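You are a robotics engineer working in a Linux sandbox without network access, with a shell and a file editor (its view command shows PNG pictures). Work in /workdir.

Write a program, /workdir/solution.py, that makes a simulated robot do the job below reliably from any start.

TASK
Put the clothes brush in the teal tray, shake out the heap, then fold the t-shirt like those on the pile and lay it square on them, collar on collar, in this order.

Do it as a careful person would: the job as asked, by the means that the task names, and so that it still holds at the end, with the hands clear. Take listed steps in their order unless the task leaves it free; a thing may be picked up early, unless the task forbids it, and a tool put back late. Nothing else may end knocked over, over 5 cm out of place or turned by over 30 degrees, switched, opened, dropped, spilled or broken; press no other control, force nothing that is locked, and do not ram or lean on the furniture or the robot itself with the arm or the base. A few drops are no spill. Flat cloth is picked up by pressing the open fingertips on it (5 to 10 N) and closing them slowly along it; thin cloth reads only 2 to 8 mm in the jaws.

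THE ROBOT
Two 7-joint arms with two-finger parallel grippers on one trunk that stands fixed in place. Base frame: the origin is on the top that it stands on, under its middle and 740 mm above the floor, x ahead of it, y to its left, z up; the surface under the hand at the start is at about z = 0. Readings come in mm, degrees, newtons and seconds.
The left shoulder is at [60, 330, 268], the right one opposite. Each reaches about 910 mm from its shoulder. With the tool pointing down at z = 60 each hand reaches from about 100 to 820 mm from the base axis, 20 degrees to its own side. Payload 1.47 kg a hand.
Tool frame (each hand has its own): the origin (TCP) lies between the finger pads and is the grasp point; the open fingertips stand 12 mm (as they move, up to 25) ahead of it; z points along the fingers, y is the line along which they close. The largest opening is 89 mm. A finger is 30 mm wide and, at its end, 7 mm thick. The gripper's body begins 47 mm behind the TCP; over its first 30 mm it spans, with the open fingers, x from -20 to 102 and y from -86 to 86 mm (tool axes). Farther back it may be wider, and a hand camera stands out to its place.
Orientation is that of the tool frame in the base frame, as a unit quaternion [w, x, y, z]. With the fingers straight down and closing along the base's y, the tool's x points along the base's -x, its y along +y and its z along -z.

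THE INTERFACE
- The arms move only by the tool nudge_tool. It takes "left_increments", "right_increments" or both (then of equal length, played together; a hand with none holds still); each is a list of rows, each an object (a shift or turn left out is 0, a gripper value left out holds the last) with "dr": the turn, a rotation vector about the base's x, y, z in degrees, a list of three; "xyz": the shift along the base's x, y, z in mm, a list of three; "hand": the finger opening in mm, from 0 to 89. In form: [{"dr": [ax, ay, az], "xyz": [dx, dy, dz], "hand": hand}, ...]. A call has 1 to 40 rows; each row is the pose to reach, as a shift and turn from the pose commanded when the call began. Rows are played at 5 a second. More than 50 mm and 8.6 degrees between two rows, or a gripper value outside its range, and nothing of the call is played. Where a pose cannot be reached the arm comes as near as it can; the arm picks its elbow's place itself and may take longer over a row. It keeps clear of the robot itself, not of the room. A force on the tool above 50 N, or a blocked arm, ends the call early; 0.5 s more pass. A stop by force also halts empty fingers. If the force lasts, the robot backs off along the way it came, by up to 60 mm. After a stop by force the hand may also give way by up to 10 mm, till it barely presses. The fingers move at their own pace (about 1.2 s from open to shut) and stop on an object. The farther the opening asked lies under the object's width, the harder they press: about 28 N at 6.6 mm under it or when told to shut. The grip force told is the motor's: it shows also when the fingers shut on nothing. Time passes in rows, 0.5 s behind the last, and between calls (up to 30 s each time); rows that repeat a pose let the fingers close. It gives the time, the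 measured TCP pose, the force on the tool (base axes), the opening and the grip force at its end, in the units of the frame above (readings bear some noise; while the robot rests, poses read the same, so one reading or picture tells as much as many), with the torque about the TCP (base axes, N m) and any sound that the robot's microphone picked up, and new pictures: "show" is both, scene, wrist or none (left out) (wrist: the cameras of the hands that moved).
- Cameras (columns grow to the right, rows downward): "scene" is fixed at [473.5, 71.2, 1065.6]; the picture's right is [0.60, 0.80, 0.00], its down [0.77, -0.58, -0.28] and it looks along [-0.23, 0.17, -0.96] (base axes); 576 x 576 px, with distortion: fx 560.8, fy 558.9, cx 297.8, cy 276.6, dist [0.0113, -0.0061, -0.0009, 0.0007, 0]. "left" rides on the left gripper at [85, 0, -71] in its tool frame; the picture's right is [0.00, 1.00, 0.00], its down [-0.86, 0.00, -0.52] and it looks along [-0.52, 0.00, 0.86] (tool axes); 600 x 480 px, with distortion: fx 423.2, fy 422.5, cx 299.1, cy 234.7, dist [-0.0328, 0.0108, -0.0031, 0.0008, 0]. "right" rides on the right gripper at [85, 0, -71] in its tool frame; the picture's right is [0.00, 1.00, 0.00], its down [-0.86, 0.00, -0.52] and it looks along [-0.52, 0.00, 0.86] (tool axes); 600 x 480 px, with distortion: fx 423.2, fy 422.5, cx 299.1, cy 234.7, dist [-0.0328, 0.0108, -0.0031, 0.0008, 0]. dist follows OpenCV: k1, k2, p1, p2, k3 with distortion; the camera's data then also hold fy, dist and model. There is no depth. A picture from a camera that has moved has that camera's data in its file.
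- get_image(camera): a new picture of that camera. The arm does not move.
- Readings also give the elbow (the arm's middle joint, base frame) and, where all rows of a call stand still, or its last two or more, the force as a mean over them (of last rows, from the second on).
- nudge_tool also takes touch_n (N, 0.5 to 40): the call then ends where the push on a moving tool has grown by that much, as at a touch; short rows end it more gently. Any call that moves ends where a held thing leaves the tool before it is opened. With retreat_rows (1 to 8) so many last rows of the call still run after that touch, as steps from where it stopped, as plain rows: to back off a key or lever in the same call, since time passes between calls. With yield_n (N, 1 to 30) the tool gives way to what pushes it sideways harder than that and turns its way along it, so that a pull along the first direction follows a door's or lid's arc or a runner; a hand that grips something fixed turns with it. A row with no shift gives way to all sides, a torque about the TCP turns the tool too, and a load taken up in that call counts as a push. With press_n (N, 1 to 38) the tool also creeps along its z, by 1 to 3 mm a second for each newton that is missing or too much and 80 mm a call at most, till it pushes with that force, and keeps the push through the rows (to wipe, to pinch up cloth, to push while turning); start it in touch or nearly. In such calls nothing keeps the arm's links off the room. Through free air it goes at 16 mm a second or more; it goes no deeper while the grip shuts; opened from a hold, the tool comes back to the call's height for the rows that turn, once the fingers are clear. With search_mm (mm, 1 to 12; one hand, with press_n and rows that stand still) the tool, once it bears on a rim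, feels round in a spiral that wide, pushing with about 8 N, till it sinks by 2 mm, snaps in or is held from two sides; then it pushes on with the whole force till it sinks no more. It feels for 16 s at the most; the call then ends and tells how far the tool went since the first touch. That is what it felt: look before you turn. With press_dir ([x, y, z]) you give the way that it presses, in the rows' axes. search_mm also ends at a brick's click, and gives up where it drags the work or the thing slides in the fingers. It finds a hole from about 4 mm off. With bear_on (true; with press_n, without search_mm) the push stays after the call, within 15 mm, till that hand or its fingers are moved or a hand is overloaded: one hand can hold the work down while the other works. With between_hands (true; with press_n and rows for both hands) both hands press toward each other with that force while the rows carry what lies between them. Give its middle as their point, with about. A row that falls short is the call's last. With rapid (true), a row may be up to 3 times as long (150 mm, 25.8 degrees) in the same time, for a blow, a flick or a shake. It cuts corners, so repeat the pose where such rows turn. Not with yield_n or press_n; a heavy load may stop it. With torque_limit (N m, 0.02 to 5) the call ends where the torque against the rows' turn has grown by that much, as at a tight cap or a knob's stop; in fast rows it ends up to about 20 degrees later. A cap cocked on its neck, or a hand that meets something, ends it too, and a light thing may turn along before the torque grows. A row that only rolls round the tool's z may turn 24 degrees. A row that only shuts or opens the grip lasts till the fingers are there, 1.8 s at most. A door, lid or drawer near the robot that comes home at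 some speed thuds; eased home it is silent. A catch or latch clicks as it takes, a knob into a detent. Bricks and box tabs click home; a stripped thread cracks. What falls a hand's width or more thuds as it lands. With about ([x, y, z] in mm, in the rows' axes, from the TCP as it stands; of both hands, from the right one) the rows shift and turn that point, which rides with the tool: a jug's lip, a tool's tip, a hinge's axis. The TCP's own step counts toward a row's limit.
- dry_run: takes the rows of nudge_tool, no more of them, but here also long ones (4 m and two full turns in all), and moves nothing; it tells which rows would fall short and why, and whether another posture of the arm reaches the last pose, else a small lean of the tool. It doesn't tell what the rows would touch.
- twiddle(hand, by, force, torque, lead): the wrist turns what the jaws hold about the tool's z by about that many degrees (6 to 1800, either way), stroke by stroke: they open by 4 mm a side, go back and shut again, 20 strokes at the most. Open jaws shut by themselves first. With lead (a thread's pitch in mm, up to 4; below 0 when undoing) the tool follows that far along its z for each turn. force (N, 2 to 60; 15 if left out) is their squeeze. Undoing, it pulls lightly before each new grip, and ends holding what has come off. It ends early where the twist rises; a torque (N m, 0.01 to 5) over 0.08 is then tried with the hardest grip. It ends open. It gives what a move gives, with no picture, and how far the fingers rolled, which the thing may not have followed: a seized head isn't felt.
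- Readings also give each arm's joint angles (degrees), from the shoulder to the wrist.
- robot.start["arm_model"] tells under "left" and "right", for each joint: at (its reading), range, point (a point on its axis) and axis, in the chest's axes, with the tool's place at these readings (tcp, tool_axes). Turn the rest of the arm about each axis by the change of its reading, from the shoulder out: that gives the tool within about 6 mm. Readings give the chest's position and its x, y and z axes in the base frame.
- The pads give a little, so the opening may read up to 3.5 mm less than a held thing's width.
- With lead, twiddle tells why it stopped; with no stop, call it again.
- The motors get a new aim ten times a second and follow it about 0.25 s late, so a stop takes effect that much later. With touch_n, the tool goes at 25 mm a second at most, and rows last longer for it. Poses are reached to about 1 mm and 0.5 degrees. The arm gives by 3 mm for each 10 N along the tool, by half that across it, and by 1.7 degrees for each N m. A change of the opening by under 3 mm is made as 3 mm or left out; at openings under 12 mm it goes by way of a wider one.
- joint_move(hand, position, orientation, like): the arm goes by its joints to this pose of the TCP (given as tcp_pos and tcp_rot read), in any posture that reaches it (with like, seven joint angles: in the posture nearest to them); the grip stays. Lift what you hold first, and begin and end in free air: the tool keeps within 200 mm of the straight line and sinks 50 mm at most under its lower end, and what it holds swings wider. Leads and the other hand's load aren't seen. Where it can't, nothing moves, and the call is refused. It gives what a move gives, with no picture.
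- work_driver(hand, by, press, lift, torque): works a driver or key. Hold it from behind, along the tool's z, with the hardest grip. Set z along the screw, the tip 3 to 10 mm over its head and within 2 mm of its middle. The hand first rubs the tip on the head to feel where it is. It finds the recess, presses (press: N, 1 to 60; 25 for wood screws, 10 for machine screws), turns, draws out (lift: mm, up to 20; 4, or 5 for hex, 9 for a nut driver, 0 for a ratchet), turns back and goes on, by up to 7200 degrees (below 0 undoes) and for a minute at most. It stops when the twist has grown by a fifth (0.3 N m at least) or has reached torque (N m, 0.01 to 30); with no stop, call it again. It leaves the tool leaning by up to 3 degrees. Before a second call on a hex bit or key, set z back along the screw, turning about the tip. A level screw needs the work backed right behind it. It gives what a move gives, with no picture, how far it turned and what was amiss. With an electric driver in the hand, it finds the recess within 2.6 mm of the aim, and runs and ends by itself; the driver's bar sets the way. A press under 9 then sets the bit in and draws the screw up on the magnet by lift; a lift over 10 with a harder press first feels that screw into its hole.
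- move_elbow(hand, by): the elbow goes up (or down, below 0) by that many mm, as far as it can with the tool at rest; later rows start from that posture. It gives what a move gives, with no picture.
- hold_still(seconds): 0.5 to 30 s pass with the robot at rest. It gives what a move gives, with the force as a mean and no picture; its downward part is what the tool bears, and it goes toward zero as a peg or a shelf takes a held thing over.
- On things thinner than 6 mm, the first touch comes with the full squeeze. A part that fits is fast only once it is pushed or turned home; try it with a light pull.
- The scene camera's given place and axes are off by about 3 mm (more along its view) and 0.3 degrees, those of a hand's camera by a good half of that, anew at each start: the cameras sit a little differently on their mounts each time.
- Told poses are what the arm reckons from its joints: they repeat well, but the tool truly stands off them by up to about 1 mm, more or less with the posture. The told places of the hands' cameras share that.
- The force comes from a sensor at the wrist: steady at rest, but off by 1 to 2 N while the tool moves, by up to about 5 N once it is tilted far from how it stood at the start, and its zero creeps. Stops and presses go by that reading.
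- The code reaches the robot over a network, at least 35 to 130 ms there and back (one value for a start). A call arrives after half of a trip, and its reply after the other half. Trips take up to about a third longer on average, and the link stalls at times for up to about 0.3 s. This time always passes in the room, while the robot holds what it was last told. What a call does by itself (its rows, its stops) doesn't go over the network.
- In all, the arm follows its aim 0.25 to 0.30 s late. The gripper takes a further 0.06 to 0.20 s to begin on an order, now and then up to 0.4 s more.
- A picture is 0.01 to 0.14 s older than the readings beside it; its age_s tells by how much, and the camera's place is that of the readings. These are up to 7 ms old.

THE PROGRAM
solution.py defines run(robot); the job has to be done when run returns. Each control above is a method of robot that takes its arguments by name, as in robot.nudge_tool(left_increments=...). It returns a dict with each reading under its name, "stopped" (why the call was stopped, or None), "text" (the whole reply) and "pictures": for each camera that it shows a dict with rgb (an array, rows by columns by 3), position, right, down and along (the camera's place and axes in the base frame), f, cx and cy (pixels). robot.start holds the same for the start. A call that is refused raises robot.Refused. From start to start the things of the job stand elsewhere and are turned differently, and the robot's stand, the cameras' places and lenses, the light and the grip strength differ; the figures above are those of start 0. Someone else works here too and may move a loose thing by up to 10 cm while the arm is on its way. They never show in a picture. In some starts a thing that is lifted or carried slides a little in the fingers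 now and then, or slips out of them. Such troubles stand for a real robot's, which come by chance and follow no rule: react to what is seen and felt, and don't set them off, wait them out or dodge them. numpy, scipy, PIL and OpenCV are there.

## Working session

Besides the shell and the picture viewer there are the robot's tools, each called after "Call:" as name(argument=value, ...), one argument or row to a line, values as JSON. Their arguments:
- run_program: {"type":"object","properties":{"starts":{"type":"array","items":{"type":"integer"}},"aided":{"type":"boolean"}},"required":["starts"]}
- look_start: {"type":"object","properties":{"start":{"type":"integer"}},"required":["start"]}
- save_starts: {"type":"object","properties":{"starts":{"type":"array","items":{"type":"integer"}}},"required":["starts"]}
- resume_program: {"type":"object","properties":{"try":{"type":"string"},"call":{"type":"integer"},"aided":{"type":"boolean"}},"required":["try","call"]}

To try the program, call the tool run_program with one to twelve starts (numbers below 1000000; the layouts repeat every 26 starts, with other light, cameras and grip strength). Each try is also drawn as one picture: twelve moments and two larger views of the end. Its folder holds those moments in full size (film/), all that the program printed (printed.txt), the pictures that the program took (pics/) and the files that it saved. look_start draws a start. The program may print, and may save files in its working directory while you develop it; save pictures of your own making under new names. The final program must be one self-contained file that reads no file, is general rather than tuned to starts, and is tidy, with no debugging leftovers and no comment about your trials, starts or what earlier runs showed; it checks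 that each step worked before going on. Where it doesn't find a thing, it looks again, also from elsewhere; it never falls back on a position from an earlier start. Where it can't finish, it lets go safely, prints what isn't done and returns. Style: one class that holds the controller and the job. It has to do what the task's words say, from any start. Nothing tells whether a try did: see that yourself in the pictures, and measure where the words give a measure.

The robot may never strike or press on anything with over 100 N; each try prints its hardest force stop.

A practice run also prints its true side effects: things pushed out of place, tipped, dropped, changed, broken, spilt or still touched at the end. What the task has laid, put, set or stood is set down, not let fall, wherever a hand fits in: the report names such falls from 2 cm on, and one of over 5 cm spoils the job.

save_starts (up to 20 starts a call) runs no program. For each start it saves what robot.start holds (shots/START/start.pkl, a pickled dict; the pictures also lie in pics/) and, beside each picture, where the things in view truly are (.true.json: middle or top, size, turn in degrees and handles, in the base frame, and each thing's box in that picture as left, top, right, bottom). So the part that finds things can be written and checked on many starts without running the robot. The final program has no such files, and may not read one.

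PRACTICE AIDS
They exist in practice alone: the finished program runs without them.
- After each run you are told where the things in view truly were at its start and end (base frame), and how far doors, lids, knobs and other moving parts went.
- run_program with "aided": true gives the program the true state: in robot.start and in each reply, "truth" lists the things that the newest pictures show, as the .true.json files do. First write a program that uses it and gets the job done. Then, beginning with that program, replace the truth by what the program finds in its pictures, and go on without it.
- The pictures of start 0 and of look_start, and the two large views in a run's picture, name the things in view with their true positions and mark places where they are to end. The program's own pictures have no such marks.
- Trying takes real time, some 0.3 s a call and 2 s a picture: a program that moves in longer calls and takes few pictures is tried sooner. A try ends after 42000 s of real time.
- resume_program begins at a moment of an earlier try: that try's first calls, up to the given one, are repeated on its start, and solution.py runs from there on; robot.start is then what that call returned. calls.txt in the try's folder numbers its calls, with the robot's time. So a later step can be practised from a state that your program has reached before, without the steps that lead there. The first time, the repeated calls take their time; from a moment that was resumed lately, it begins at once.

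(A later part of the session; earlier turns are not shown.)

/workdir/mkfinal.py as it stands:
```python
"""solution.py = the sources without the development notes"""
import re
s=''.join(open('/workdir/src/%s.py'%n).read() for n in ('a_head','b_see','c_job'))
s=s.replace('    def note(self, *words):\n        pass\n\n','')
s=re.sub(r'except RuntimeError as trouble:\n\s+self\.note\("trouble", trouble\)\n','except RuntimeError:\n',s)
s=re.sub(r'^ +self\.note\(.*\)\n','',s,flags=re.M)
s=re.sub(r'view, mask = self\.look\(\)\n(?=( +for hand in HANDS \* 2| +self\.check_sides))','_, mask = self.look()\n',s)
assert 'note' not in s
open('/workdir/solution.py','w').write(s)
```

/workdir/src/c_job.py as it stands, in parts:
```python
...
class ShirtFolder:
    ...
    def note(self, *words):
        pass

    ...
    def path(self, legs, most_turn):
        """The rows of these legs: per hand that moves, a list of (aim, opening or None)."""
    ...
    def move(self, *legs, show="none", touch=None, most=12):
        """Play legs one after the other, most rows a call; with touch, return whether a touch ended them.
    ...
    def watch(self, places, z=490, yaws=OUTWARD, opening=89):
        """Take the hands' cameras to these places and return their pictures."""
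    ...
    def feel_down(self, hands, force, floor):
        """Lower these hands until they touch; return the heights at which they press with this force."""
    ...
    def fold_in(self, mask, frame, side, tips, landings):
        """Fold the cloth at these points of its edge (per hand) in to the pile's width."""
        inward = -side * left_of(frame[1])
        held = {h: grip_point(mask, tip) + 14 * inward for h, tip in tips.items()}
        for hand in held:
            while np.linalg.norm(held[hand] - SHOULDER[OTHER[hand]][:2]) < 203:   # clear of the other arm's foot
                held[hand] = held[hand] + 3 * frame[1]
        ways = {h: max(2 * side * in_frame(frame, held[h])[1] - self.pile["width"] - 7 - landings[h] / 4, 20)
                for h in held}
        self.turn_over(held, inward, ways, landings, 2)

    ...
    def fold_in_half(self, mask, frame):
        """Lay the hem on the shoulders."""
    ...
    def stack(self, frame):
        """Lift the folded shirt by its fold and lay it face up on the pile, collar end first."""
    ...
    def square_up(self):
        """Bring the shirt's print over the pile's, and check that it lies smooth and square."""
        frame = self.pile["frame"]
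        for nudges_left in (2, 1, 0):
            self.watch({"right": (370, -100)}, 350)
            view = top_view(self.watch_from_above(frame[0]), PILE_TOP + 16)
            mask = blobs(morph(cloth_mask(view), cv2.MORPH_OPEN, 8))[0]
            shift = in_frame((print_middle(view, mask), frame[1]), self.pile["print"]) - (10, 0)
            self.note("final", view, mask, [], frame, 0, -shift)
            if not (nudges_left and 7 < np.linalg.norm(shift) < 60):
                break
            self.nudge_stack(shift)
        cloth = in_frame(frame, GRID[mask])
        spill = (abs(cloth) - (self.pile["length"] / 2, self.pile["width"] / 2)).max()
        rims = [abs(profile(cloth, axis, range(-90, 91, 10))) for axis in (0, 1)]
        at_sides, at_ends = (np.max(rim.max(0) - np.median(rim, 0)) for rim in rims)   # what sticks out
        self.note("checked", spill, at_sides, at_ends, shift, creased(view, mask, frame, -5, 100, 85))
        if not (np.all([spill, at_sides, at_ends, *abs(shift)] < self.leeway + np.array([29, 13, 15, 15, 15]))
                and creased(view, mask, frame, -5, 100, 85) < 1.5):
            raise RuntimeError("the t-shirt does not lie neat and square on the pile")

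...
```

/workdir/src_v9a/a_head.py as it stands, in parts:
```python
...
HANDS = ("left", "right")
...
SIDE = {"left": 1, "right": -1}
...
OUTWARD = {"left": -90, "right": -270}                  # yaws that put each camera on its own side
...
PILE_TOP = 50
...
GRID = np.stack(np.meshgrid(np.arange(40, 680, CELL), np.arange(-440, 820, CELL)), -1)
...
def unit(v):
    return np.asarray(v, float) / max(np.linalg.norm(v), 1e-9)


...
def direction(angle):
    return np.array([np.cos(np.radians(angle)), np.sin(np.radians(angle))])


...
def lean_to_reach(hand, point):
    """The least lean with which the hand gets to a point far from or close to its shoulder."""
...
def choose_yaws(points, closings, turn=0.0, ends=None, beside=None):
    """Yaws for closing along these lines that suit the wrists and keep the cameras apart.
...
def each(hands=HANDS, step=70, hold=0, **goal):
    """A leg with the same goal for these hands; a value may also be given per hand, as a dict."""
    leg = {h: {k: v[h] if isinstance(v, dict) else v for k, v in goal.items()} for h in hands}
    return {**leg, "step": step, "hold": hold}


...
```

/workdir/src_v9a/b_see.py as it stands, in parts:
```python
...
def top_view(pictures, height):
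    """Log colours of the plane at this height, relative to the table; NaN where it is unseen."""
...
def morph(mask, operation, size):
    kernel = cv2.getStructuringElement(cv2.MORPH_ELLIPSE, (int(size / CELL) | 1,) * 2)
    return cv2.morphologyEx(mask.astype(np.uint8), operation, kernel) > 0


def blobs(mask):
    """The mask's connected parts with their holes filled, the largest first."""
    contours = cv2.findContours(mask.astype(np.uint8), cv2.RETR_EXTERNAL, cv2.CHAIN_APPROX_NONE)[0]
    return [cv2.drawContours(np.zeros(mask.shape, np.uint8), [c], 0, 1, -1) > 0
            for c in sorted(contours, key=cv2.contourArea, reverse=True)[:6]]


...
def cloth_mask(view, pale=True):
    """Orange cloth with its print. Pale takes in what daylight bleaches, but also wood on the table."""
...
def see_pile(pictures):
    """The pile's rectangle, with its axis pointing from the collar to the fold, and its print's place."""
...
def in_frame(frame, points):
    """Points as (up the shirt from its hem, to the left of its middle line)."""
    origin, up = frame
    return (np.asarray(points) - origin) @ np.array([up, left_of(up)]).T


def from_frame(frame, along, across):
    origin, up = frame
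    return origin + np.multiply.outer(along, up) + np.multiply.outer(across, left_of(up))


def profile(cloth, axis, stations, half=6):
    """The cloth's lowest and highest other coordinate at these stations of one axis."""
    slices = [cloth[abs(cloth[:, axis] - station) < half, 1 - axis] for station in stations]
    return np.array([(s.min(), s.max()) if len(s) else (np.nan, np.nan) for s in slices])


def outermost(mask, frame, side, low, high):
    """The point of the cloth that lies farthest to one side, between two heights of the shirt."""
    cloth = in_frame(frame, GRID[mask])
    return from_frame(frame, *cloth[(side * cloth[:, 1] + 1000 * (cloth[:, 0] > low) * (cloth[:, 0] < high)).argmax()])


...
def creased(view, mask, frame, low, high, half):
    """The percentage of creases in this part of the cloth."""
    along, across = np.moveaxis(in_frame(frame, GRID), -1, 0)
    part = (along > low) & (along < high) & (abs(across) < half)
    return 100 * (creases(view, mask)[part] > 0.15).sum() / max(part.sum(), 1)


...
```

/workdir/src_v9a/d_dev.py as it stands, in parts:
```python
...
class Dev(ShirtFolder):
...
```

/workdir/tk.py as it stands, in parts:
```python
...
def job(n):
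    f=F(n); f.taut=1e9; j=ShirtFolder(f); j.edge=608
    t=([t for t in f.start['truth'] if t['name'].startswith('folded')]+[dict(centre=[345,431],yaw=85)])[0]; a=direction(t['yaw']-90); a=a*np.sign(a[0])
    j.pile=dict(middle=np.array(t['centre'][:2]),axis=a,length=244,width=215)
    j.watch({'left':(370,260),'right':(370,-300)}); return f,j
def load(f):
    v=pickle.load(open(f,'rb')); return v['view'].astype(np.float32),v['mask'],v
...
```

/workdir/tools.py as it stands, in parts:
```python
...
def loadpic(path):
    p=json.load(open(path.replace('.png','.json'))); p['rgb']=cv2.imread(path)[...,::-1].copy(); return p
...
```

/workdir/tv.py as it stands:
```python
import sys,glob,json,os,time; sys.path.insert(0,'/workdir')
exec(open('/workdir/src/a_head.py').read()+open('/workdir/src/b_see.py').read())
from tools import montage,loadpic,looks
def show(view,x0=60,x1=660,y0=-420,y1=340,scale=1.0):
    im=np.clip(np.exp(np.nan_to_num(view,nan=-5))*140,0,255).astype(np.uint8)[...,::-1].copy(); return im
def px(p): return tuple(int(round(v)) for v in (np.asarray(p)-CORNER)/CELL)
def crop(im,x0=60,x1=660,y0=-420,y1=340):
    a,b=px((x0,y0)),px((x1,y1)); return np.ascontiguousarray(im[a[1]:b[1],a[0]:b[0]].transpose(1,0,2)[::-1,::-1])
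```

```bash
cd /workdir; grep -E 'plan|checked|final|patted|sideview|Error' runs/026_start107/log.txt | cut -c1-130; python3 - <<'EOF'
import ast,cv2,numpy as np
for line in open('runs/026_start107/truth.txt'):
    n,what,rest=line.split(' ',2)
    for t in ast.literal_eval(rest):
        if t['name']=='orange t-shirt' and what in ('checked','patted','sideview'): print(n,what,t['top_z'],t['centre'],end='; ')
ns=[int(l.split()[0][1:]) for l in open('runs/026_start107/log.txt') if 'sideview' in l]
cv2.imwrite('tmp/a.png',np.hstack([np.clip(cv2.imread(f'runs/026_start107/f{n:03d}_l.jpg')[::-1,::-1]*1.3,0,255).astype(np.uint8) for n in ns]))
EOF
ALL=1 python3 t39.py 4 1.2 runs/026_start107; python3 -c "
import cv2,numpy as np
a=cv2.imread('tmp/a.png');b=cv2.imread('tmp/m.png')[:,:720]; c=np.zeros((480,720,3),np.uint8); c[:b.shape[0],:b.shape[1]]=b[:480]; cv2.imwrite('tmp/m.png',np.hstack([a,c]))"
```

```text
#6 295/401 plan [258,275] [71,-86] 506.8 | l [370,260,490] o88.9 Fz0.0 r [370,-300,490] o88.9 Fz0.0
#21 325/1012 final v02 ([354,449] [1,0.09]) 0 [1,-3] | l [354,403,451] o88.9 Fz0.3 r [370,-100,350] o88.9 Fz0.0
#21 325/1012 checked 16.4 9.1 6.0 [-1,3] 0.0 | l [354,403,451] o88.9 Fz0.3 r [370,-100,350] o88.9 Fz0.0
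#22 327/1019 sideview | l [344,580,170] o88.9 Fz0.2 r [370,-100,350] o88.9 Fz0.3
#26 334/1109 patted | l [432,530,61] o30.0 Fz3.4 r [445,387,70] o30.0 Fz4.2
#30 338/1214 patted | l [367,523,60] o29.6 Fz3.7 r [381,380,68] o29.6 Fz2.7
#34 343/1334 patted | l [303,517,61] o29.6 Fz3.1 r [316,375,68] o30.0 Fz3.1
#41 352/1506 patted | l [439,458,55] o49.9 Fz6.9 r [370,-100,350] o88.9 Fz-0.1
#45 357/1660 patted | l [374,451,60] o49.5 Fz2.2 r [370,-100,350] o88.9 Fz0.1
#49 361/1769 patted | l [320,446,60] o49.5 Fz2.4 r [370,-100,350] o88.9 Fz-0.2
#52 366/1829 sideview | l [344,579,169] o88.9 Fz0.4 r [370,-100,350] o88.9 Fz0.1
#56 373/1858 final v03 ([354,449] [1,0.09]) 0 [4,-2] | l [355,403,451] o88.9 Fz-0.1 r [370,-100,349] o88.9 Fz-0.1
#56 373/1858 checked 16.6 6.3 6.4 [-4,2] 0.0 | l [355,403,451] o88.9 Fz-0.1 r [370,-100,349] o88.9 Fz-0.1
21 checked 97.0 [362.0, 454.0, 67.0]; 22 sideview 97.0 [362.0, 454.0, 67.0]; 26 patted 97.0 [363.0, 454.0, 65.0]; 30 patted 101.0 [363.0, 454.0, 64.0]; 34 patted 83.0 [362.0, 454.0, 62.0]; 41 patted 85.0 [363.0, 454.0, 62.0]; 45 patted 82.0 [363.0, 454.0, 61.0]; 49 patted 85.0 [363.0, 454.0, 61.0]; 52 sideview 83.0 [363.0, 454.0, 62.0]; 56 checked 83.0 [363.0, 454.0, 62.0]; 107 true box 240x234 size 229x214 edges [16.  1.  7.  7.] out [ 3.  8. 11.  9.] print [66. -5.] turn -16 crease 0.0
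107 true box 247x234 size 233x218 edges [16.  5.  6.  9.] out [ 8.  6. 10.  7.] print [69. -3.] turn -15 crease 0.0
```

View /workdir/tmp/m.png

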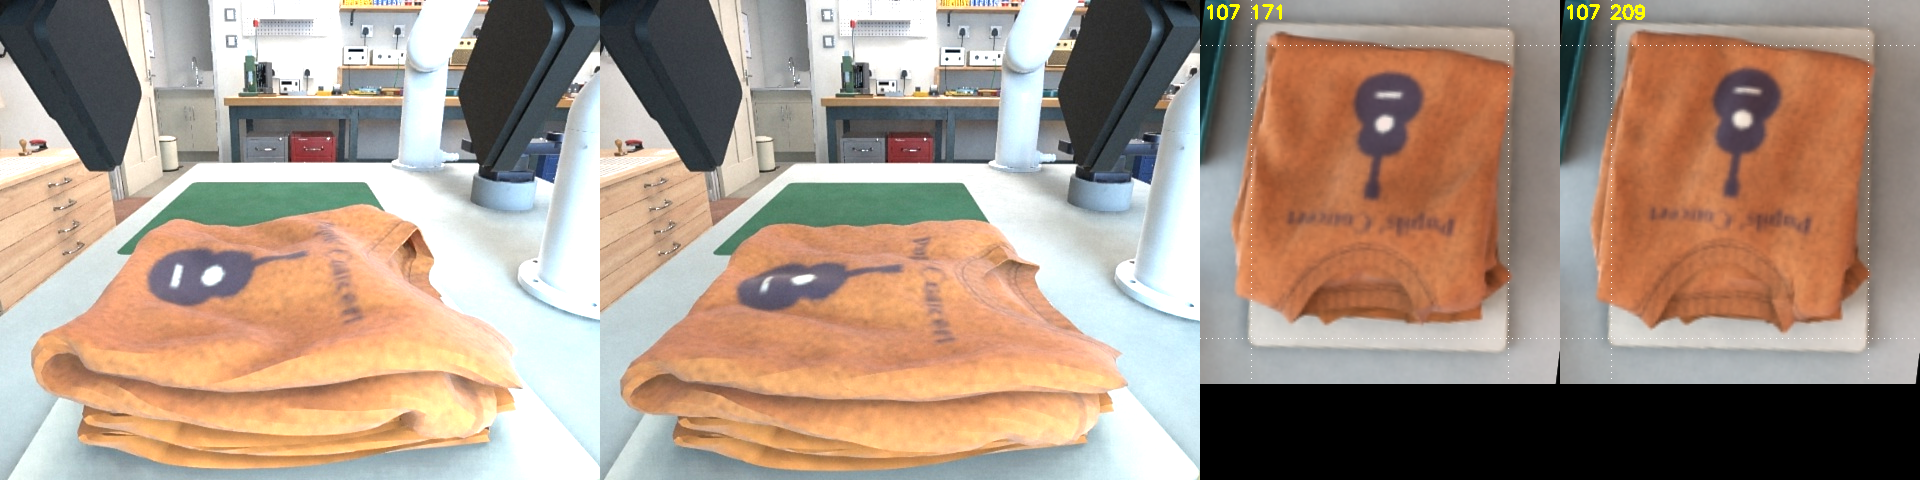

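```bash
cd /workdir && grep -n "def nudge_stack" -A14 src/c_job.py && python3 - <<'EOF'
from tv import *
for p in ((445,387),(381,380),(316,375),(499,386),(525,400),(530,370),(270,385)): print(p,lean_to_reach('right',np.r_[p,68]).round(),np.linalg.norm(lean_to_reach('right',np.r_[p,68])).round())
EOF
grep -h -A1 " final " runs/01[3-7]*/log.txt | grep pressed | cut -d'|' -f2; cat tk.py | head -30; sed -n 1,25p mock.py
```

```text
598:    def nudge_stack(self, shift):
599-        """Press on the top shirt with both hands and draw it by this shift, given in the pile's frame."""
600-        frame = self.pile["frame"]
601-        places = {h: from_frame(frame, -55 if shift[0] < -6 else 75, SIDE[h] * 72) for h in HANDS}
602-        yaws = choose_yaws(places, {h: frame[1] for h in HANDS})
603-        self.move(each(step=100, at=places, z=190, yaw=yaws, opening=30), each(step=40, z=PILE_TOP + 45),
604-                  each(step=12, z=PILE_TOP + 20))
605-        heights = self.feel_down(HANDS, 4, PILE_TOP + 3)
606-        ends = {h: from_frame((places[h], frame[1]), *shift + 4 * unit(shift)) for h in HANDS}
607-        self.move(each(z=heights), each(step=9, at=ends), each(step=35, z=PILE_TOP + 80))
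608-
609-    def square_up(self):
610-        """Bring the shirt's print over the pile's, and check that it lies smooth and square."""
611-        frame = self.pile["frame"]
612-        for nudges_left in (2, 1, 0):
(445, 387) [14. 26.] 30.0
(381, 380) [ 9. 19.] 21.0
(316, 375) [ 5. 13.] 14.0
(499, 386) [20. 32.] 38.0
(525, 400) [27. 42.] 50.0
(530, 370) [22. 32.] 39.0
(270, 385) [ 4. 12.] 13.0
 l [503,527,61] o30.3 Fz4.1 r [502,383,72] o30.0 Fz3.7
 l [447,511,62] o29.5 Fz4.0 r [446,367,68] o30.4 Fz2.8
 l [496,522,59] o30.4 Fz6.0 r [513,380,72] o30.4 Fz3.5
 l [472,507,60] o30.1 Fz3.6 r [461,363,69] o29.6 Fz4.0
 l [424,525,61] o30.4 Fz4.1 r [423,381,68] o30.0 Fz3.3
 l [447,526,64] o30.0 Fz2.3 r [463,383,70] o30.5 Fz4.2
 l [469,520,62] o30.4 Fz3.7 r [481,377,70] o29.6 Fz5.2
 l [487,533,61] o30.4 Fz2.8 r [486,389,73] o29.9 Fz2.4
 l [466,515,60] o29.5 Fz3.8 r [456,371,69] o30.4 Fz2.8
 l [426,530,61] o29.9 Fz2.8 r [418,387,67] o29.6 Fz4.5
 l [448,520,64] o30.0 Fz2.2 r [453,377,69] o30.3 Fz2.7
 l [511,524,61] o30.4 Fz3.4 r [506,379,72] o30.0 Fz2.0
 l [475,512,61] o30.1 Fz3.8 r [462,368,68] o30.4 Fz3.5
 l [470,512,61] o30.0 Fz3.5 r [457,369,69] o30.0 Fz2.5
 l [484,507,61] o30.0 Fz3.4 r [468,363,69] o30.0 Fz3.4
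 l [446,535,61] o30.0 Fz3.7 r [456,391,71] o30.3 Fz3.6
 l [440,510,64] o30.1 Fz2.0 r [440,366,68] o30.4 Fz2.8
 l [425,526,62] o30.0 Fz3.0 r [423,381,68] o29.7 Fz3.5
 l [425,528,64] o30.3 Fz3.4 r [437,384,70] o29.6 Fz3.4
 l [487,529,62] o29.7 Fz3.5 r [499,386,74] o29.9 Fz5.9
"""kinematic check of the cloth moves on saved real views"""
import sys,glob,pickle,json; sys.path.insert(0,'/workdir')
src=''.join(open('/workdir/src/'+f).read() for f in ('a_head.py','b_see.py','c_job.py')); exec(src)
from fake import Fake
class F(Fake):
    def reply(s,cams=()):
        r=super().reply(cams)
        d=s.now['left'][0]-s.now['right'][0]; n=np.linalg.norm(d)
        for h in s.arm: r[h+'_force']=(np.array([0,0,5.*(s.now[h][0][2]<30)])+(d/n*(-1 if h=='left' else 1)*(n>s.taut)*3)).tolist()
        return r
def job(n):
    f=F(n); f.taut=1e9; j=ShirtFolder(f); j.edge=608
    t=([t for t in f.start['truth'] if t['name'].startswith('folded')]+[dict(centre=[345,431],yaw=85)])[0]; a=direction(t['yaw']-90); a=a*np.sign(a[0])
    j.pile=dict(middle=np.array(t['centre'][:2]),axis=a,length=244,width=215)
    j.watch({'left':(370,260),'right':(370,-300)}); return f,j
def load(f):
    v=pickle.load(open(f,'rb')); return v['view'].astype(np.float32),v['mask'],v
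if sys.argv[1]=='regrasp':
  for d in sys.argv[2:]:
    for fn in sorted(glob.glob(d+'/v*.pkl'))[1:]:
        view,mask,v=load(fn)
        if v['what']!='state': continue
        f,j=job(0); frame=match_shirt(view,mask)
        E=[e for e in clear_edges(mask,frame) if j.assignments(e[2])]
        if not E: print(fn,'none'); continue
        doubt,name,ends=min(E,key=lambda e:e[0]); f.taut=np.linalg.norm(ends[0]-ends[1])-30; t=f.t
        try: r=j.regrasp(view,mask,frame,name,ends); j.watch({'left':(370,260),'right':(370,-300)})
        except RuntimeError as e: r=e
        print(fn[5:],name,round(doubt),r,round(f.t-t))
else:
"""kinematic robot + crude single-sheet cloth + drawn pictures (development only)"""
import numpy as np, cv2, json, pickle
from scipy.spatial import Delaunay
from scipy.spatial.transform import Rotation as Rot
from fake import Fake
from tools import project
HALF=[(0,-18),(35,-12),(60,0),(165,-50),(280,-124),(225,-222),(172,-205),(172,-465)]
POLY=np.array(HALF+[(-x,y) for x,y in HALF[::-1][:-1]],np.float32)
def inside(P,m=0): return np.array([cv2.pointPolygonTest(POLY,(float(a),float(b)),True)>m for a,b in P])
b=[]
for p,q in zip(POLY,np.roll(POLY,-1,0)):
    n=max(1,round(np.linalg.norm(q-p)/22)); b+=[p+(q-p)*i/n for i in range(n)]
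g=np.array([(x+(11 if j%2 else 0),y) for j,y in enumerate(np.arange(-465+19,0,19.)) for x in np.arange(-286,290,22.)])
UV=np.vstack([b,g[inside(g,10)]]); D=Delaunay(UV); TRI=D.simplices[inside(UV[D.simplices].mean(1),1)]
ED=np.unique(np.sort(np.vstack([TRI[:,[0,1]],TRI[:,[1,2]],TRI[:,[0,2]]]),1),axis=0); L0=np.linalg.norm(UV[ED[:,0]]-UV[ED[:,1]],axis=1)
groups=[];left=list(range(len(ED)))
while left:
    used=set();grp=[];rest=[]
    for e in left:
        if ED[e,0] in used or ED[e,1] in used: rest.append(e)
        else: grp.append(e); used|=set(ED[e])
    groups.append((ED[grp,0],ED[grp,1],L0[grp])); left=rest
dd=np.linalg.norm(UV[:,None]-UV[None],axis=2); BI,BJ=np.where(np.triu((dd>34)&(dd<48))); BL=dd[BI,BJ]
from scipy.sparse.csgraph import shortest_path
vis=np.where(dd<70,dd,0); GEO=shortest_path(vis)
```

```bash
cd /workdir && python3 - <<'EOF'
s=open('src/c_job.py').read()
a=s.index("    def nudge_stack(self, shift):"); b=s.index("    def square_up(self):")
s=s[:a]+'''    def press_on_stack(self, spots):
        """Press lightly on the top shirt at these spots (per hand) of the pile's frame."""
        places = {h: from_frame(self.pile["frame"], *spots[h]) for h in spots}
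        leans = {h: np.linalg.norm(lean_to_reach(h, np.r_[places[h], PILE_TOP])) for h in spots}
        yaws = choose_yaws(places, {h: self.pile["axis"] for h in spots})
        self.move(each(spots, 100, at=places, z={h: min(self.aim[h][2], 190) for h in spots}, yaw=yaws, opening=30),
                  each(spots, 40, z=PILE_TOP + 45), each(spots, 12, z={h: PILE_TOP + 14 + leans[h] / 4 for h in spots}))
        self.move(each(spots, z=self.feel_down(spots, 4, PILE_TOP + 3)))
        self.note("patted")

    def pat_flat(self):
        """Pat the top shirt along its sides and its middle, so that its humps give way."""
        for along in (85, 30, -25, -70):
            self.press_on_stack({h: (along, SIDE[h] * 72) for h in HANDS})
            self.move(each(step=40, z=PILE_TOP + 80))
        self.watch({"right": (370, -100)}, 350)
        for along in (60, 0):
            self.press_on_stack({"left": (along, 0)})
            self.move(each(["left"], 40, z=PILE_TOP + 80))

    def nudge_stack(self, shift):
        """Press on the top shirt with both hands and draw it by this shift, given in the pile's frame."""
        self.press_on_stack({h: (-55 if shift[0] < -6 else 75, SIDE[h] * 72) for h in HANDS})
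        ends = {h: from_frame((self.aim[h][:2], self.pile["axis"]), *shift + 4 * unit(shift)) for h in HANDS}
        self.move(each(step=9, at=ends), each(step=35, z=PILE_TOP + 80))

'''+s[b:]
old='''        """Bring the shirt's print over the pile's, and check that it lies smooth and square."""
        frame = self.pile["frame"]
'''
assert old in s
s=s.replace(old,'''        """Pat the shirt flat, bring its print over the pile's, and check that it lies smooth and square."""
        frame = self.pile["frame"]
        with contextlib.suppress(RuntimeError):
            self.pat_flat()
''')
open('src/c_job.py','w').write(s)
EOF
cat > tp.py <<'EOF'
"""kinematic check of pats, nudges and the straight-down look over all piles"""
import sys,glob,json; sys.path.insert(0,'/workdir')
exec(open('/workdir/tk.py').read().split('def load')[0])
for x,y,yaw in [(345,430,85),(345,461,98),(437,461,98),(437,461,85),(437,430,85),(345,430,98),(330,420,82),(450,470,100)]:
    f,j=job(0); a=direction(yaw-90); j.pile.update(middle=np.array([x,y]),axis=a,frame=(np.array([x,y]),a))
    try:
        j.move(each(step=100,at={h:from_frame(j.pile['frame'],100,SIDE[h]*77) for h in HANDS},z=135,yaw=OUTWARD)); t=f.t
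        j.pat_flat(); t1=f.t-t
        for sh in ((12,3),(-12,-5)):
            j.watch({'right':(370,-100)},350)
            j.move(each(['left'],110,at=(x,y),z=450)); j.move(each(['left'],hold=2,at=(x,y-47),lean=(0,20))); j.nudge_stack(np.array(sh,float))
        print(x,y,yaw,'ok',round(t1),{h:j.aim[h].round() for h in HANDS})
    except RuntimeError as e: print(x,y,yaw,e)
EOF
python3 tp.py 2>&1 | tail -12; sed -n 1,60p fake.py | grep -n "def \|reach\|clear" 
```

```text
345 430 85 ok 45 {'left': array([280., 501., 130., -95.,   0.,   0.]), 'right': array([ 268.,  358.,  130., -275.,    3.,    9.])}
345 461 98 ok 47 {'left': array([266., 516., 130., -82.,   0.,   0.]), 'right': array([ 286.,  373.,  130., -262.,    4.,   12.])}
437 461 98 ok 49 {'left': array([358., 516., 130., -82.,   0.,   0.]), 'right': array([ 378.,  373.,  130., -262.,    8.,   18.])}
437 461 85 ok 48 {'left': array([372., 532., 130., -95.,   0.,   0.]), 'right': array([ 360.,  389.,  130., -275.,    8.,   20.])}
437 430 85 ok 47 {'left': array([372., 501., 130., -95.,   0.,   0.]), 'right': array([ 360.,  358.,  130., -275.,    6.,   15.])}
345 430 98 ok 45 {'left': array([266., 485., 130., -82.,   0.,   0.]), 'right': array([ 286.,  342.,  130., -262.,    2.,    7.])}
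330 420 82 ok 44 {'left': array([269., 495., 130., -98.,   0.,   0.]), 'right': array([ 249.,  352.,  130., -275.,    2.,    7.])}
450 470 100 ok 49 {'left': array([369., 522., 130., -80.,   0.,   0.]), 'right': array([ 394.,  380.,  130., -260.,   10.,   21.])}
1:"""kinematic stand-in for the robot: checks rows, reach and arm gaps (development only)"""
7:    def __init__(s,n=0,verbose=True):
12:    def picture(s,c): return s.start['pictures']['scene']
13:    def step(s,dt): pass
14:    def reply(s,cams=()):
19:    def get_image(s,camera): s.t+=.1; s.n+=1; return s.reply([camera])
20:    def dry_run(s,**kw): s.n+=1; json.dumps(kw); return dict(text='every row is in reach',pictures={})
21:    def joint_move(s,hand,position,orientation,like):
23:    def hold_still(s,seconds): s.t+=seconds; s.n+=1; return s.reply()
24:    def nudge_tool(s,left_increments=None,right_increments=None,show=None,rapid=False,**kw):
41:        s.text='hand out of reach, approached as far as the arm can: row %d'%(i+1) if short else ''
```

```bash
cd /workdir && sh mk.sh && MOCKFLAT=1 timeout 500 python3 tm.py 1 1 flat 2>&1 | tail -3; cat > src/x_pat.py <<'EOF'


def run(robot):
    j=Dev(robot); frame,j.pile=pickle.load(open('/workdir/tmp/state107.pkl','rb')); j.shaken=True
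    j.unloaded={h:np.array(robot.start[h+'_force']) for h in HANDS}
    try:
        view=top_view([robot.start['pictures'][h] for h in HANDS],5); mask=blobs(cloth_mask(view)&(GRID[...,1]<300))[0]
        j.fold_in_half(mask,frame); j.stack(frame); j.watch_from_above; j.square_up()
        j.nudge_stack(np.array([-9.,-4])); j.pat_flat=lambda:None; j.square_up()
    except Exception: traceback.print_exc(file=j.f); j.f.flush(); print('exception')
EOF
cat src/a_head.py src/b_see.py src/c_job.py src/d_dev.py src/x_pat.py > solution.py && python3 -c "import solution"
```

```text
Not done: shake out the t-shirt, fold it and lay it on the pile (the t-shirt does not lie neat and square on the pile)
robot time 129.10000000000045
```

Call:
resume_program(
  try="019_start107",
  call=116,
  aided=true,
)

```text
start 107: the program ran to its end; ended at 382 s after 66 calls; force stops 0; side effects: none; picture: runs/027_start107/film.png
truly, at the start (base frame, mm): clothes brush middle [479.0, 255.0, 15.0], turned 69.0 degrees; teal tray top [428.0, 647.0, 4.0], turned 85.0 degrees; orange t-shirt middle [432.0, 29.0, 37.0], its own corners (two of the hem, then the upper outer ends) [[349.0, 38.0, 2.0], [440.0, 55.0, 2.0], [450.0, -73.0, 1.0], [375.0, 103.0, 1.0]], the middle of its top edge [528.0, -35.0, 2.0], 17% lying open; folded orange t-shirt middle [348.0, 448.0, 40.0], turned 97.0 degrees; folded orange t-shirt middle [347.0, 440.0, 19.0], turned 94.0 degrees; shirt board middle [350.0, 447.0, 5.0], turned 96.0 degrees; teal tray middle [428.0, 647.0, 10.0], turned 85.0 degrees; yellow duster middle [118.0, 658.0, 22.0], its own corners [[-4.0, 639.0, 21.0], [58.0, 664.0, 0.0], [226.0, 642.0, 2.0], [251.0, 664.0, 25.0]], 20% lying open
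truly, at the end (base frame, mm): clothes brush middle [429.0, 648.0, 19.0], turned 85.0 degrees; teal tray top [428.0, 647.0, 4.0], turned 85.0 degrees; orange t-shirt middle [352.0, 449.0, 62.0], its own corners (two of the hem, then the upper outer ends) [[284.0, 333.0, 51.0], [248.0, 509.0, 53.0], [317.0, 425.0, 66.0], [322.0, 469.0, 56.0]], the middle of its top edge [232.0, 436.0, 51.0], 28% lying open; folded orange t-shirt middle [348.0, 448.0, 40.0], turned 97.0 degrees
```

```bash
cd /workdir; grep -E 'plan|checked|final|patted|Error' runs/027_start107/log.txt | cut -c1-130; python3 - <<'EOF'
import ast
for line in open('runs/027_start107/truth.txt'):
    n,what,rest=line.split(' ',2)
    for t in ast.literal_eval(rest):
        if t['name']=='orange t-shirt' and what in ('checked','final'): print(n,what,t['top_z'],t['centre'],end='; ')
EOF
ALL=1 python3 t39.py 4 1.2 runs/027_start107
```

```text
#7 295/290 plan [260,269] [76,-86] 502.7 | l [371,259,491] o88.9 Fz0.0 r [370,-300,490] o88.9 Fz0.0
#23 324/1133 patted | l [432,530,60] o30.4 Fz4.5 r [446,386,70] o30.0 Fz3.0
#28 329/1249 patted | l [377,524,60] o30.0 Fz4.1 r [392,381,68] o30.0 Fz3.8
#32 334/1394 patted | l [322,519,62] o30.0 Fz2.3 r [337,375,69] o30.0 Fz2.1
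#37 339/1563 patted | l [277,514,62] o30.0 Fz2.8 r [292,371,66] o30.0 Fz3.6
#43 346/1679 patted | l [415,455,59] o30.4 Fz4.2 r [370,-101,351] o88.9 Fz0.3
#48 352/1816 patted | l [355,449,60] o30.0 Fz5.6 r [370,-101,351] o88.9 Fz-0.4
#52 358/1858 final v02 ([354,450] [1,0.1]) 0 [8,2] | l [354,403,450] o88.5 Fz-0.2 r [371,-100,350] o88.9 Fz-0.4
#55 362/1950 patted | l [293,516,62] o30.0 Fz3.2 r [307,373,68] o29.6 Fz2.3
#59 370/2018 final v03 ([354,450] [1,0.1]) 0 [3,-0] | l [355,403,450] o88.9 Fz0.2 r [370,-101,350] o88.9 Fz0.1
#59 370/2018 checked 17.7 10.7 10.7 [-3,0] 0.0 | l [355,403,450] o88.9 Fz0.2 r [370,-101,350] o88.9 Fz0.1
#62 375/2130 patted | l [292,516,62] o29.6 Fz3.3 r [306,374,67] o30.0 Fz4.0
#66 382/2199 final v04 ([354,450] [1,0.1]) 0 [-3,-4] | l [354,402,450] o88.5 Fz-0.2 r [370,-100,350] o88.9 Fz-0.4
#66 382/2199 checked 15.7 10.7 11.1 [3,4] 0.2 | l [354,402,450] o88.5 Fz-0.2 r [370,-100,350] o88.9 Fz-0.4
52 final 87.0 [358.0, 452.0, 62.0]; 59 final 84.0 [355.0, 451.0, 62.0]; 59 checked 84.0 [355.0, 451.0, 62.0]; 66 final 86.0 [352.0, 449.0, 62.0]; 66 checked 86.0 [352.0, 449.0, 62.0]; 107 true box 237x241 size 228x221 edges [16.  1.  1.  7.] out [ 6.  3.  8. 12.] print [73. -0.] turn -8 crease 0.0
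107 true box 241x241 size 226x221 edges [15. -3. -1.  5.] out [10.  5.  7. 12.] print [68. -2.] turn -8 crease 0.0
107 true box 244x239 size 229x222 edges [ 9. -6. -3.  3.] out [11.  4.  5. 12.] print [62. -6.] turn -5 crease 0.2
```

View /workdir/tmp/m.png

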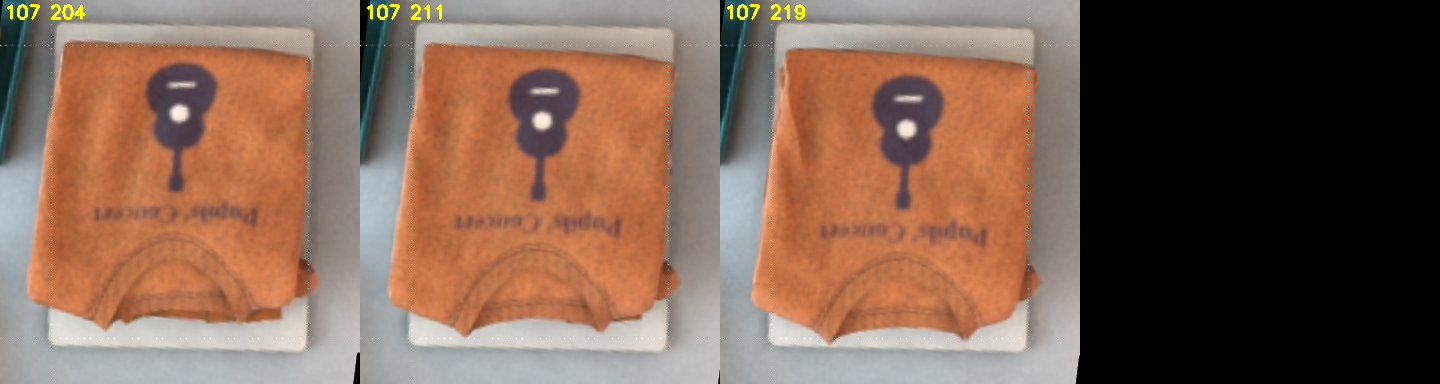

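```bash
cd /workdir && python3 - <<'EOF'
s=open('src/c_job.py').read()
def rep(a,b):
    global s
    assert s.count(a)==1,(a,s.count(a)); s=s.replace(a,b)
rep("""        ways = {h: max(2 * side * in_frame(frame, held[h])[1] - self.pile["width"] - 7 - landings[h] / 4, 20)
                for h in held}
""","""        ways = {}
        for hand in held:
            along, across = in_frame(frame, held[hand])
            width = self.pile["width"] + (7 if along > 150 else -7)     # the hem is to hide under the shoulders
            ways[hand] = max(2 * side * across - width - landings[hand] / 4, 20)
""")
a=s.index("        rims = [abs(profile(cloth, axis"); b=s.index("            raise RuntimeError(\"the t-shirt does not lie neat")
s=s[:a]+'''        sides, ends = (abs(profile(cloth, axis, range(-90, 91, 10))).T for axis in (0, 1))
        askew = np.max([rim.max() - np.median(rim) for rim in (*sides, *ends)])
        sticking_out = np.max([bulge(rim) for rim in sides])
        self.note("checked", spill, askew, sticking_out, shift, creased(view, mask, frame, -5, 100, 85))
        if not (np.all([spill, askew, sticking_out, *abs(shift)] < self.leeway + np.array([29, 15, 13, 15, 15]))
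                and creased(view, mask, frame, -5, 100, 85) < 1.5):
'''+s[b:]
open('src/c_job.py','w').write(s)
s=open('src/b_see.py').read()
rep('''def outermost(mask''','''def bulge(rim):
    """How far an evenly sampled edge stands out from the straight line that most of it follows."""
    levelled = rim - theilslopes(rim)[0] * np.arange(len(rim))
    return levelled.max() - np.median(levelled)


def outermost(mask''')
open('src/b_see.py','w').write(s)
s=open('src/a_head.py').read()
rep("from scipy.spatial.transform import Rotation\n","from scipy.spatial.transform import Rotation\nfrom scipy.stats import theilslopes\n")
open('src/a_head.py','w').write(s)
EOF
python3 - <<'EOF'
from tv import *
import pickle
for d,fs in (('025',(2,13)),('026',(2,3)),('027',(2,3,4))):
    for k in fs:
        v=pickle.load(open(f'runs/{d}_start107/v{k:02d}.pkl','rb')); c=in_frame(v['pile']['frame'],GRID[v['mask']])
        print(d,k,[[round(bulge(r),1) for r in abs(profile(c,0,range(lo,91,10))).T] for lo in (-90,-70)])
print(bulge(np.r_[np.nan,np.ones(9)]))
# oblique views of batch 019 (left side is the visible one)
for d in sorted(glob.glob('runs/019_start*')):
    fs=sorted(glob.glob(d+'/pics/*_left.png')); pile=see_pile([loadpic(fs[1])]); v=top_view([loadpic(fs[-1])],66); m=blobs(morph(cloth_mask(v),cv2.MORPH_OPEN,8))[0]
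    print(d[-3:],[round(bulge(r)) for r in abs(profile(in_frame(pile['frame'],GRID[m]),0,range(-90,91,10))).T],end='; ')
EOF
```

```text
025 2 [[np.float64(6.7), np.float64(0.6)], [np.float64(4.7), np.float64(0.7)]]
025 13 [[np.float64(1.2), np.float64(1.0)], [np.float64(1.0), np.float64(0.9)]]
026 2 [[np.float64(10.2), np.float64(3.6)], [np.float64(11.7), np.float64(2.0)]]
026 3 [[np.float64(9.0), np.float64(2.8)], [np.float64(10.4), np.float64(1.6)]]
027 2 [[np.float64(10.0), np.float64(2.0)], [np.float64(8.4), np.float64(2.2)]]
027 3 [[np.float64(8.8), np.float64(1.7)], [np.float64(8.8), np.float64(1.8)]]
027 4 [[np.float64(7.0), np.float64(1.8)], [np.float64(6.3), np.float64(1.8)]]
nan
104 [2, 2]; 106 [4, 3]; 107 [7, 2]; 108 [1, 3]; 109 [4, 2]; 111 [2, 3]; 113 [4, 2]; 116 [3, 5]; 117 [2, 2]; 120 [6, 1]; 122 [2, 2]; 128 [2, 2]; 
```

```bash
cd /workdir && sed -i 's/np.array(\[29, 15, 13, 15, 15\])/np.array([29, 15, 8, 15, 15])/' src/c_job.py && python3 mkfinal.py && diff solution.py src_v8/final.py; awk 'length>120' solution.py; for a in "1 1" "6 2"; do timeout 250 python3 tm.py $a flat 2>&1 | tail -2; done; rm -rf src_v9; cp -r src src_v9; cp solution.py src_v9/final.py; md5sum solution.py
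```

```text
14d13
< from scipy.stats import theilslopes
342,347d340
< def bulge(rim):
<     """How far an evenly sampled edge stands out from the straight line that most of it follows."""
<     levelled = rim - theilslopes(rim)[0] * np.arange(len(rim))
<     return levelled.max() - np.median(levelled)
< 
< 
609,614d601
<     def watch_from_above(self, point):
<         """Return the left camera's picture from straight above this point, with the hand leant for it."""
<         self.watch({"left": point}, 450)
<         self.move(each(["left"], hold=2, at=point - (0, 47), lean=(0, 20)), show="wrist")
<         return [self.reading["pictures"]["left"]]
< 
940,944c927,928
<         ways = {}
<         for hand in held:
<             along, across = in_frame(frame, held[hand])
<             width = self.pile["width"] + (7 if along > 150 else -7)     # the hem is to hide under the shoulders
<             ways[hand] = max(2 * side * across - width - landings[hand] / 4, 20)
---
>         ways = {h: max(2 * side * in_frame(frame, held[h])[1] - self.pile["width"] - 7 - landings[h] / 4, 20)
>                 for h in held}
1044,1062d1027
<     def press_on_stack(self, spots):
<         """Press lightly on the top shirt at these spots (per hand) of the pile's frame."""
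<         places = {h: from_frame(self.pile["frame"], *spots[h]) for h in spots}
<         leans = {h: np.linalg.norm(lean_to_reach(h, np.r_[places[h], PILE_TOP])) for h in spots}
<         yaws = choose_yaws(places, {h: self.pile["axis"] for h in spots})
<         self.move(each(spots, 100, at=places, z={h: min(self.aim[h][2], 190) for h in spots}, yaw=yaws, opening=30),
<                   each(spots, 40, z=PILE_TOP + 45), each(spots, 12, z={h: PILE_TOP + 14 + leans[h] / 4 for h in spots}))
<         self.move(each(spots, z=self.feel_down(spots, 4, PILE_TOP + 3)))
< 
<     def pat_flat(self):
<         """Pat the top shirt along its sides and its middle, so that its humps give way."""
<         for along in (85, 30, -25, -70):
<             self.press_on_stack({h: (along, SIDE[h] * 72) for h in HANDS})
<             self.move(each(step=40, z=PILE_TOP + 80))
<         self.watch({"right": (370, -100)}, 350)
<         for along in (60, 0):
<             self.press_on_stack({"left": (along, 0)})
<             self.move(each(["left"], 40, z=PILE_TOP + 80))
< 
1065,1067c1030,1037
<         self.press_on_stack({h: (-55 if shift[0] < -6 else 75, SIDE[h] * 72) for h in HANDS})
<         ends = {h: from_frame((self.aim[h][:2], self.pile["axis"]), *shift + 4 * unit(shift)) for h in HANDS}
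<         self.move(each(step=9, at=ends), each(step=35, z=PILE_TOP + 80))
---
>         frame = self.pile["frame"]
>         places = {h: from_frame(frame, -55 if shift[0] < -6 else 75, SIDE[h] * 72) for h in HANDS}
>         yaws = choose_yaws(places, {h: frame[1] for h in HANDS})
>         self.move(each(step=100, at=places, z=190, yaw=yaws, opening=30), each(step=40, z=PILE_TOP + 45),
>                   each(step=12, z=PILE_TOP + 20))
>         heights = self.feel_down(HANDS, 4, PILE_TOP + 3)
>         ends = {h: from_frame((places[h], frame[1]), *shift + 4 * unit(shift)) for h in HANDS}
>         self.move(each(z=heights), each(step=9, at=ends), each(step=35, z=PILE_TOP + 80))
1070c1040
<         """Pat the shirt flat, bring its print over the pile's, and check that it lies smooth and square."""
---
>         """Bring the shirt's print over the pile's, and check that it lies smooth and square."""
1072,1073d1041
<         with contextlib.suppress(RuntimeError):
<             self.pat_flat()
1076c1044
<             view = top_view(self.watch_from_above(frame[0]), PILE_TOP + 16)
---
>             view = top_view(self.watch({"left": (frame[0][0], 545)}, 450), PILE_TOP + 16)
1084,1087c1052,1054
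<         sides, ends = (abs(profile(cloth, axis, range(-90, 91, 10))).T for axis in (0, 1))
<         askew = np.max([rim.max() - np.median(rim) for rim in (*sides, *ends)])
<         sticking_out = np.max([bulge(rim) for rim in sides])
<         if not (np.all([spill, askew, sticking_out, *abs(shift)] < self.leeway + np.array([29, 15, 8, 15, 15]))
---
>         rims = [abs(profile(cloth, axis, range(-90, 91, 10))) for axis in (0, 1)]
>         sticking_out = np.max([rim.max(0) - np.median(rim, 0) for rim in rims])
>         if not (spill < 29 + self.leeway and sticking_out < 15 + self.leeway and abs(shift).max() < 15 + self.leeway
Not done: shake out the t-shirt, fold it and lay it on the pile (the t-shirt does not lie open)
robot time 871.800000000049
Not done: shake out the t-shirt, fold it and lay it on the pile (the t-shirt's sides are not folded straight)
robot time 781.2000000000336
e58586bfd11e1c2287cc2d99081b32de  solution.py
```

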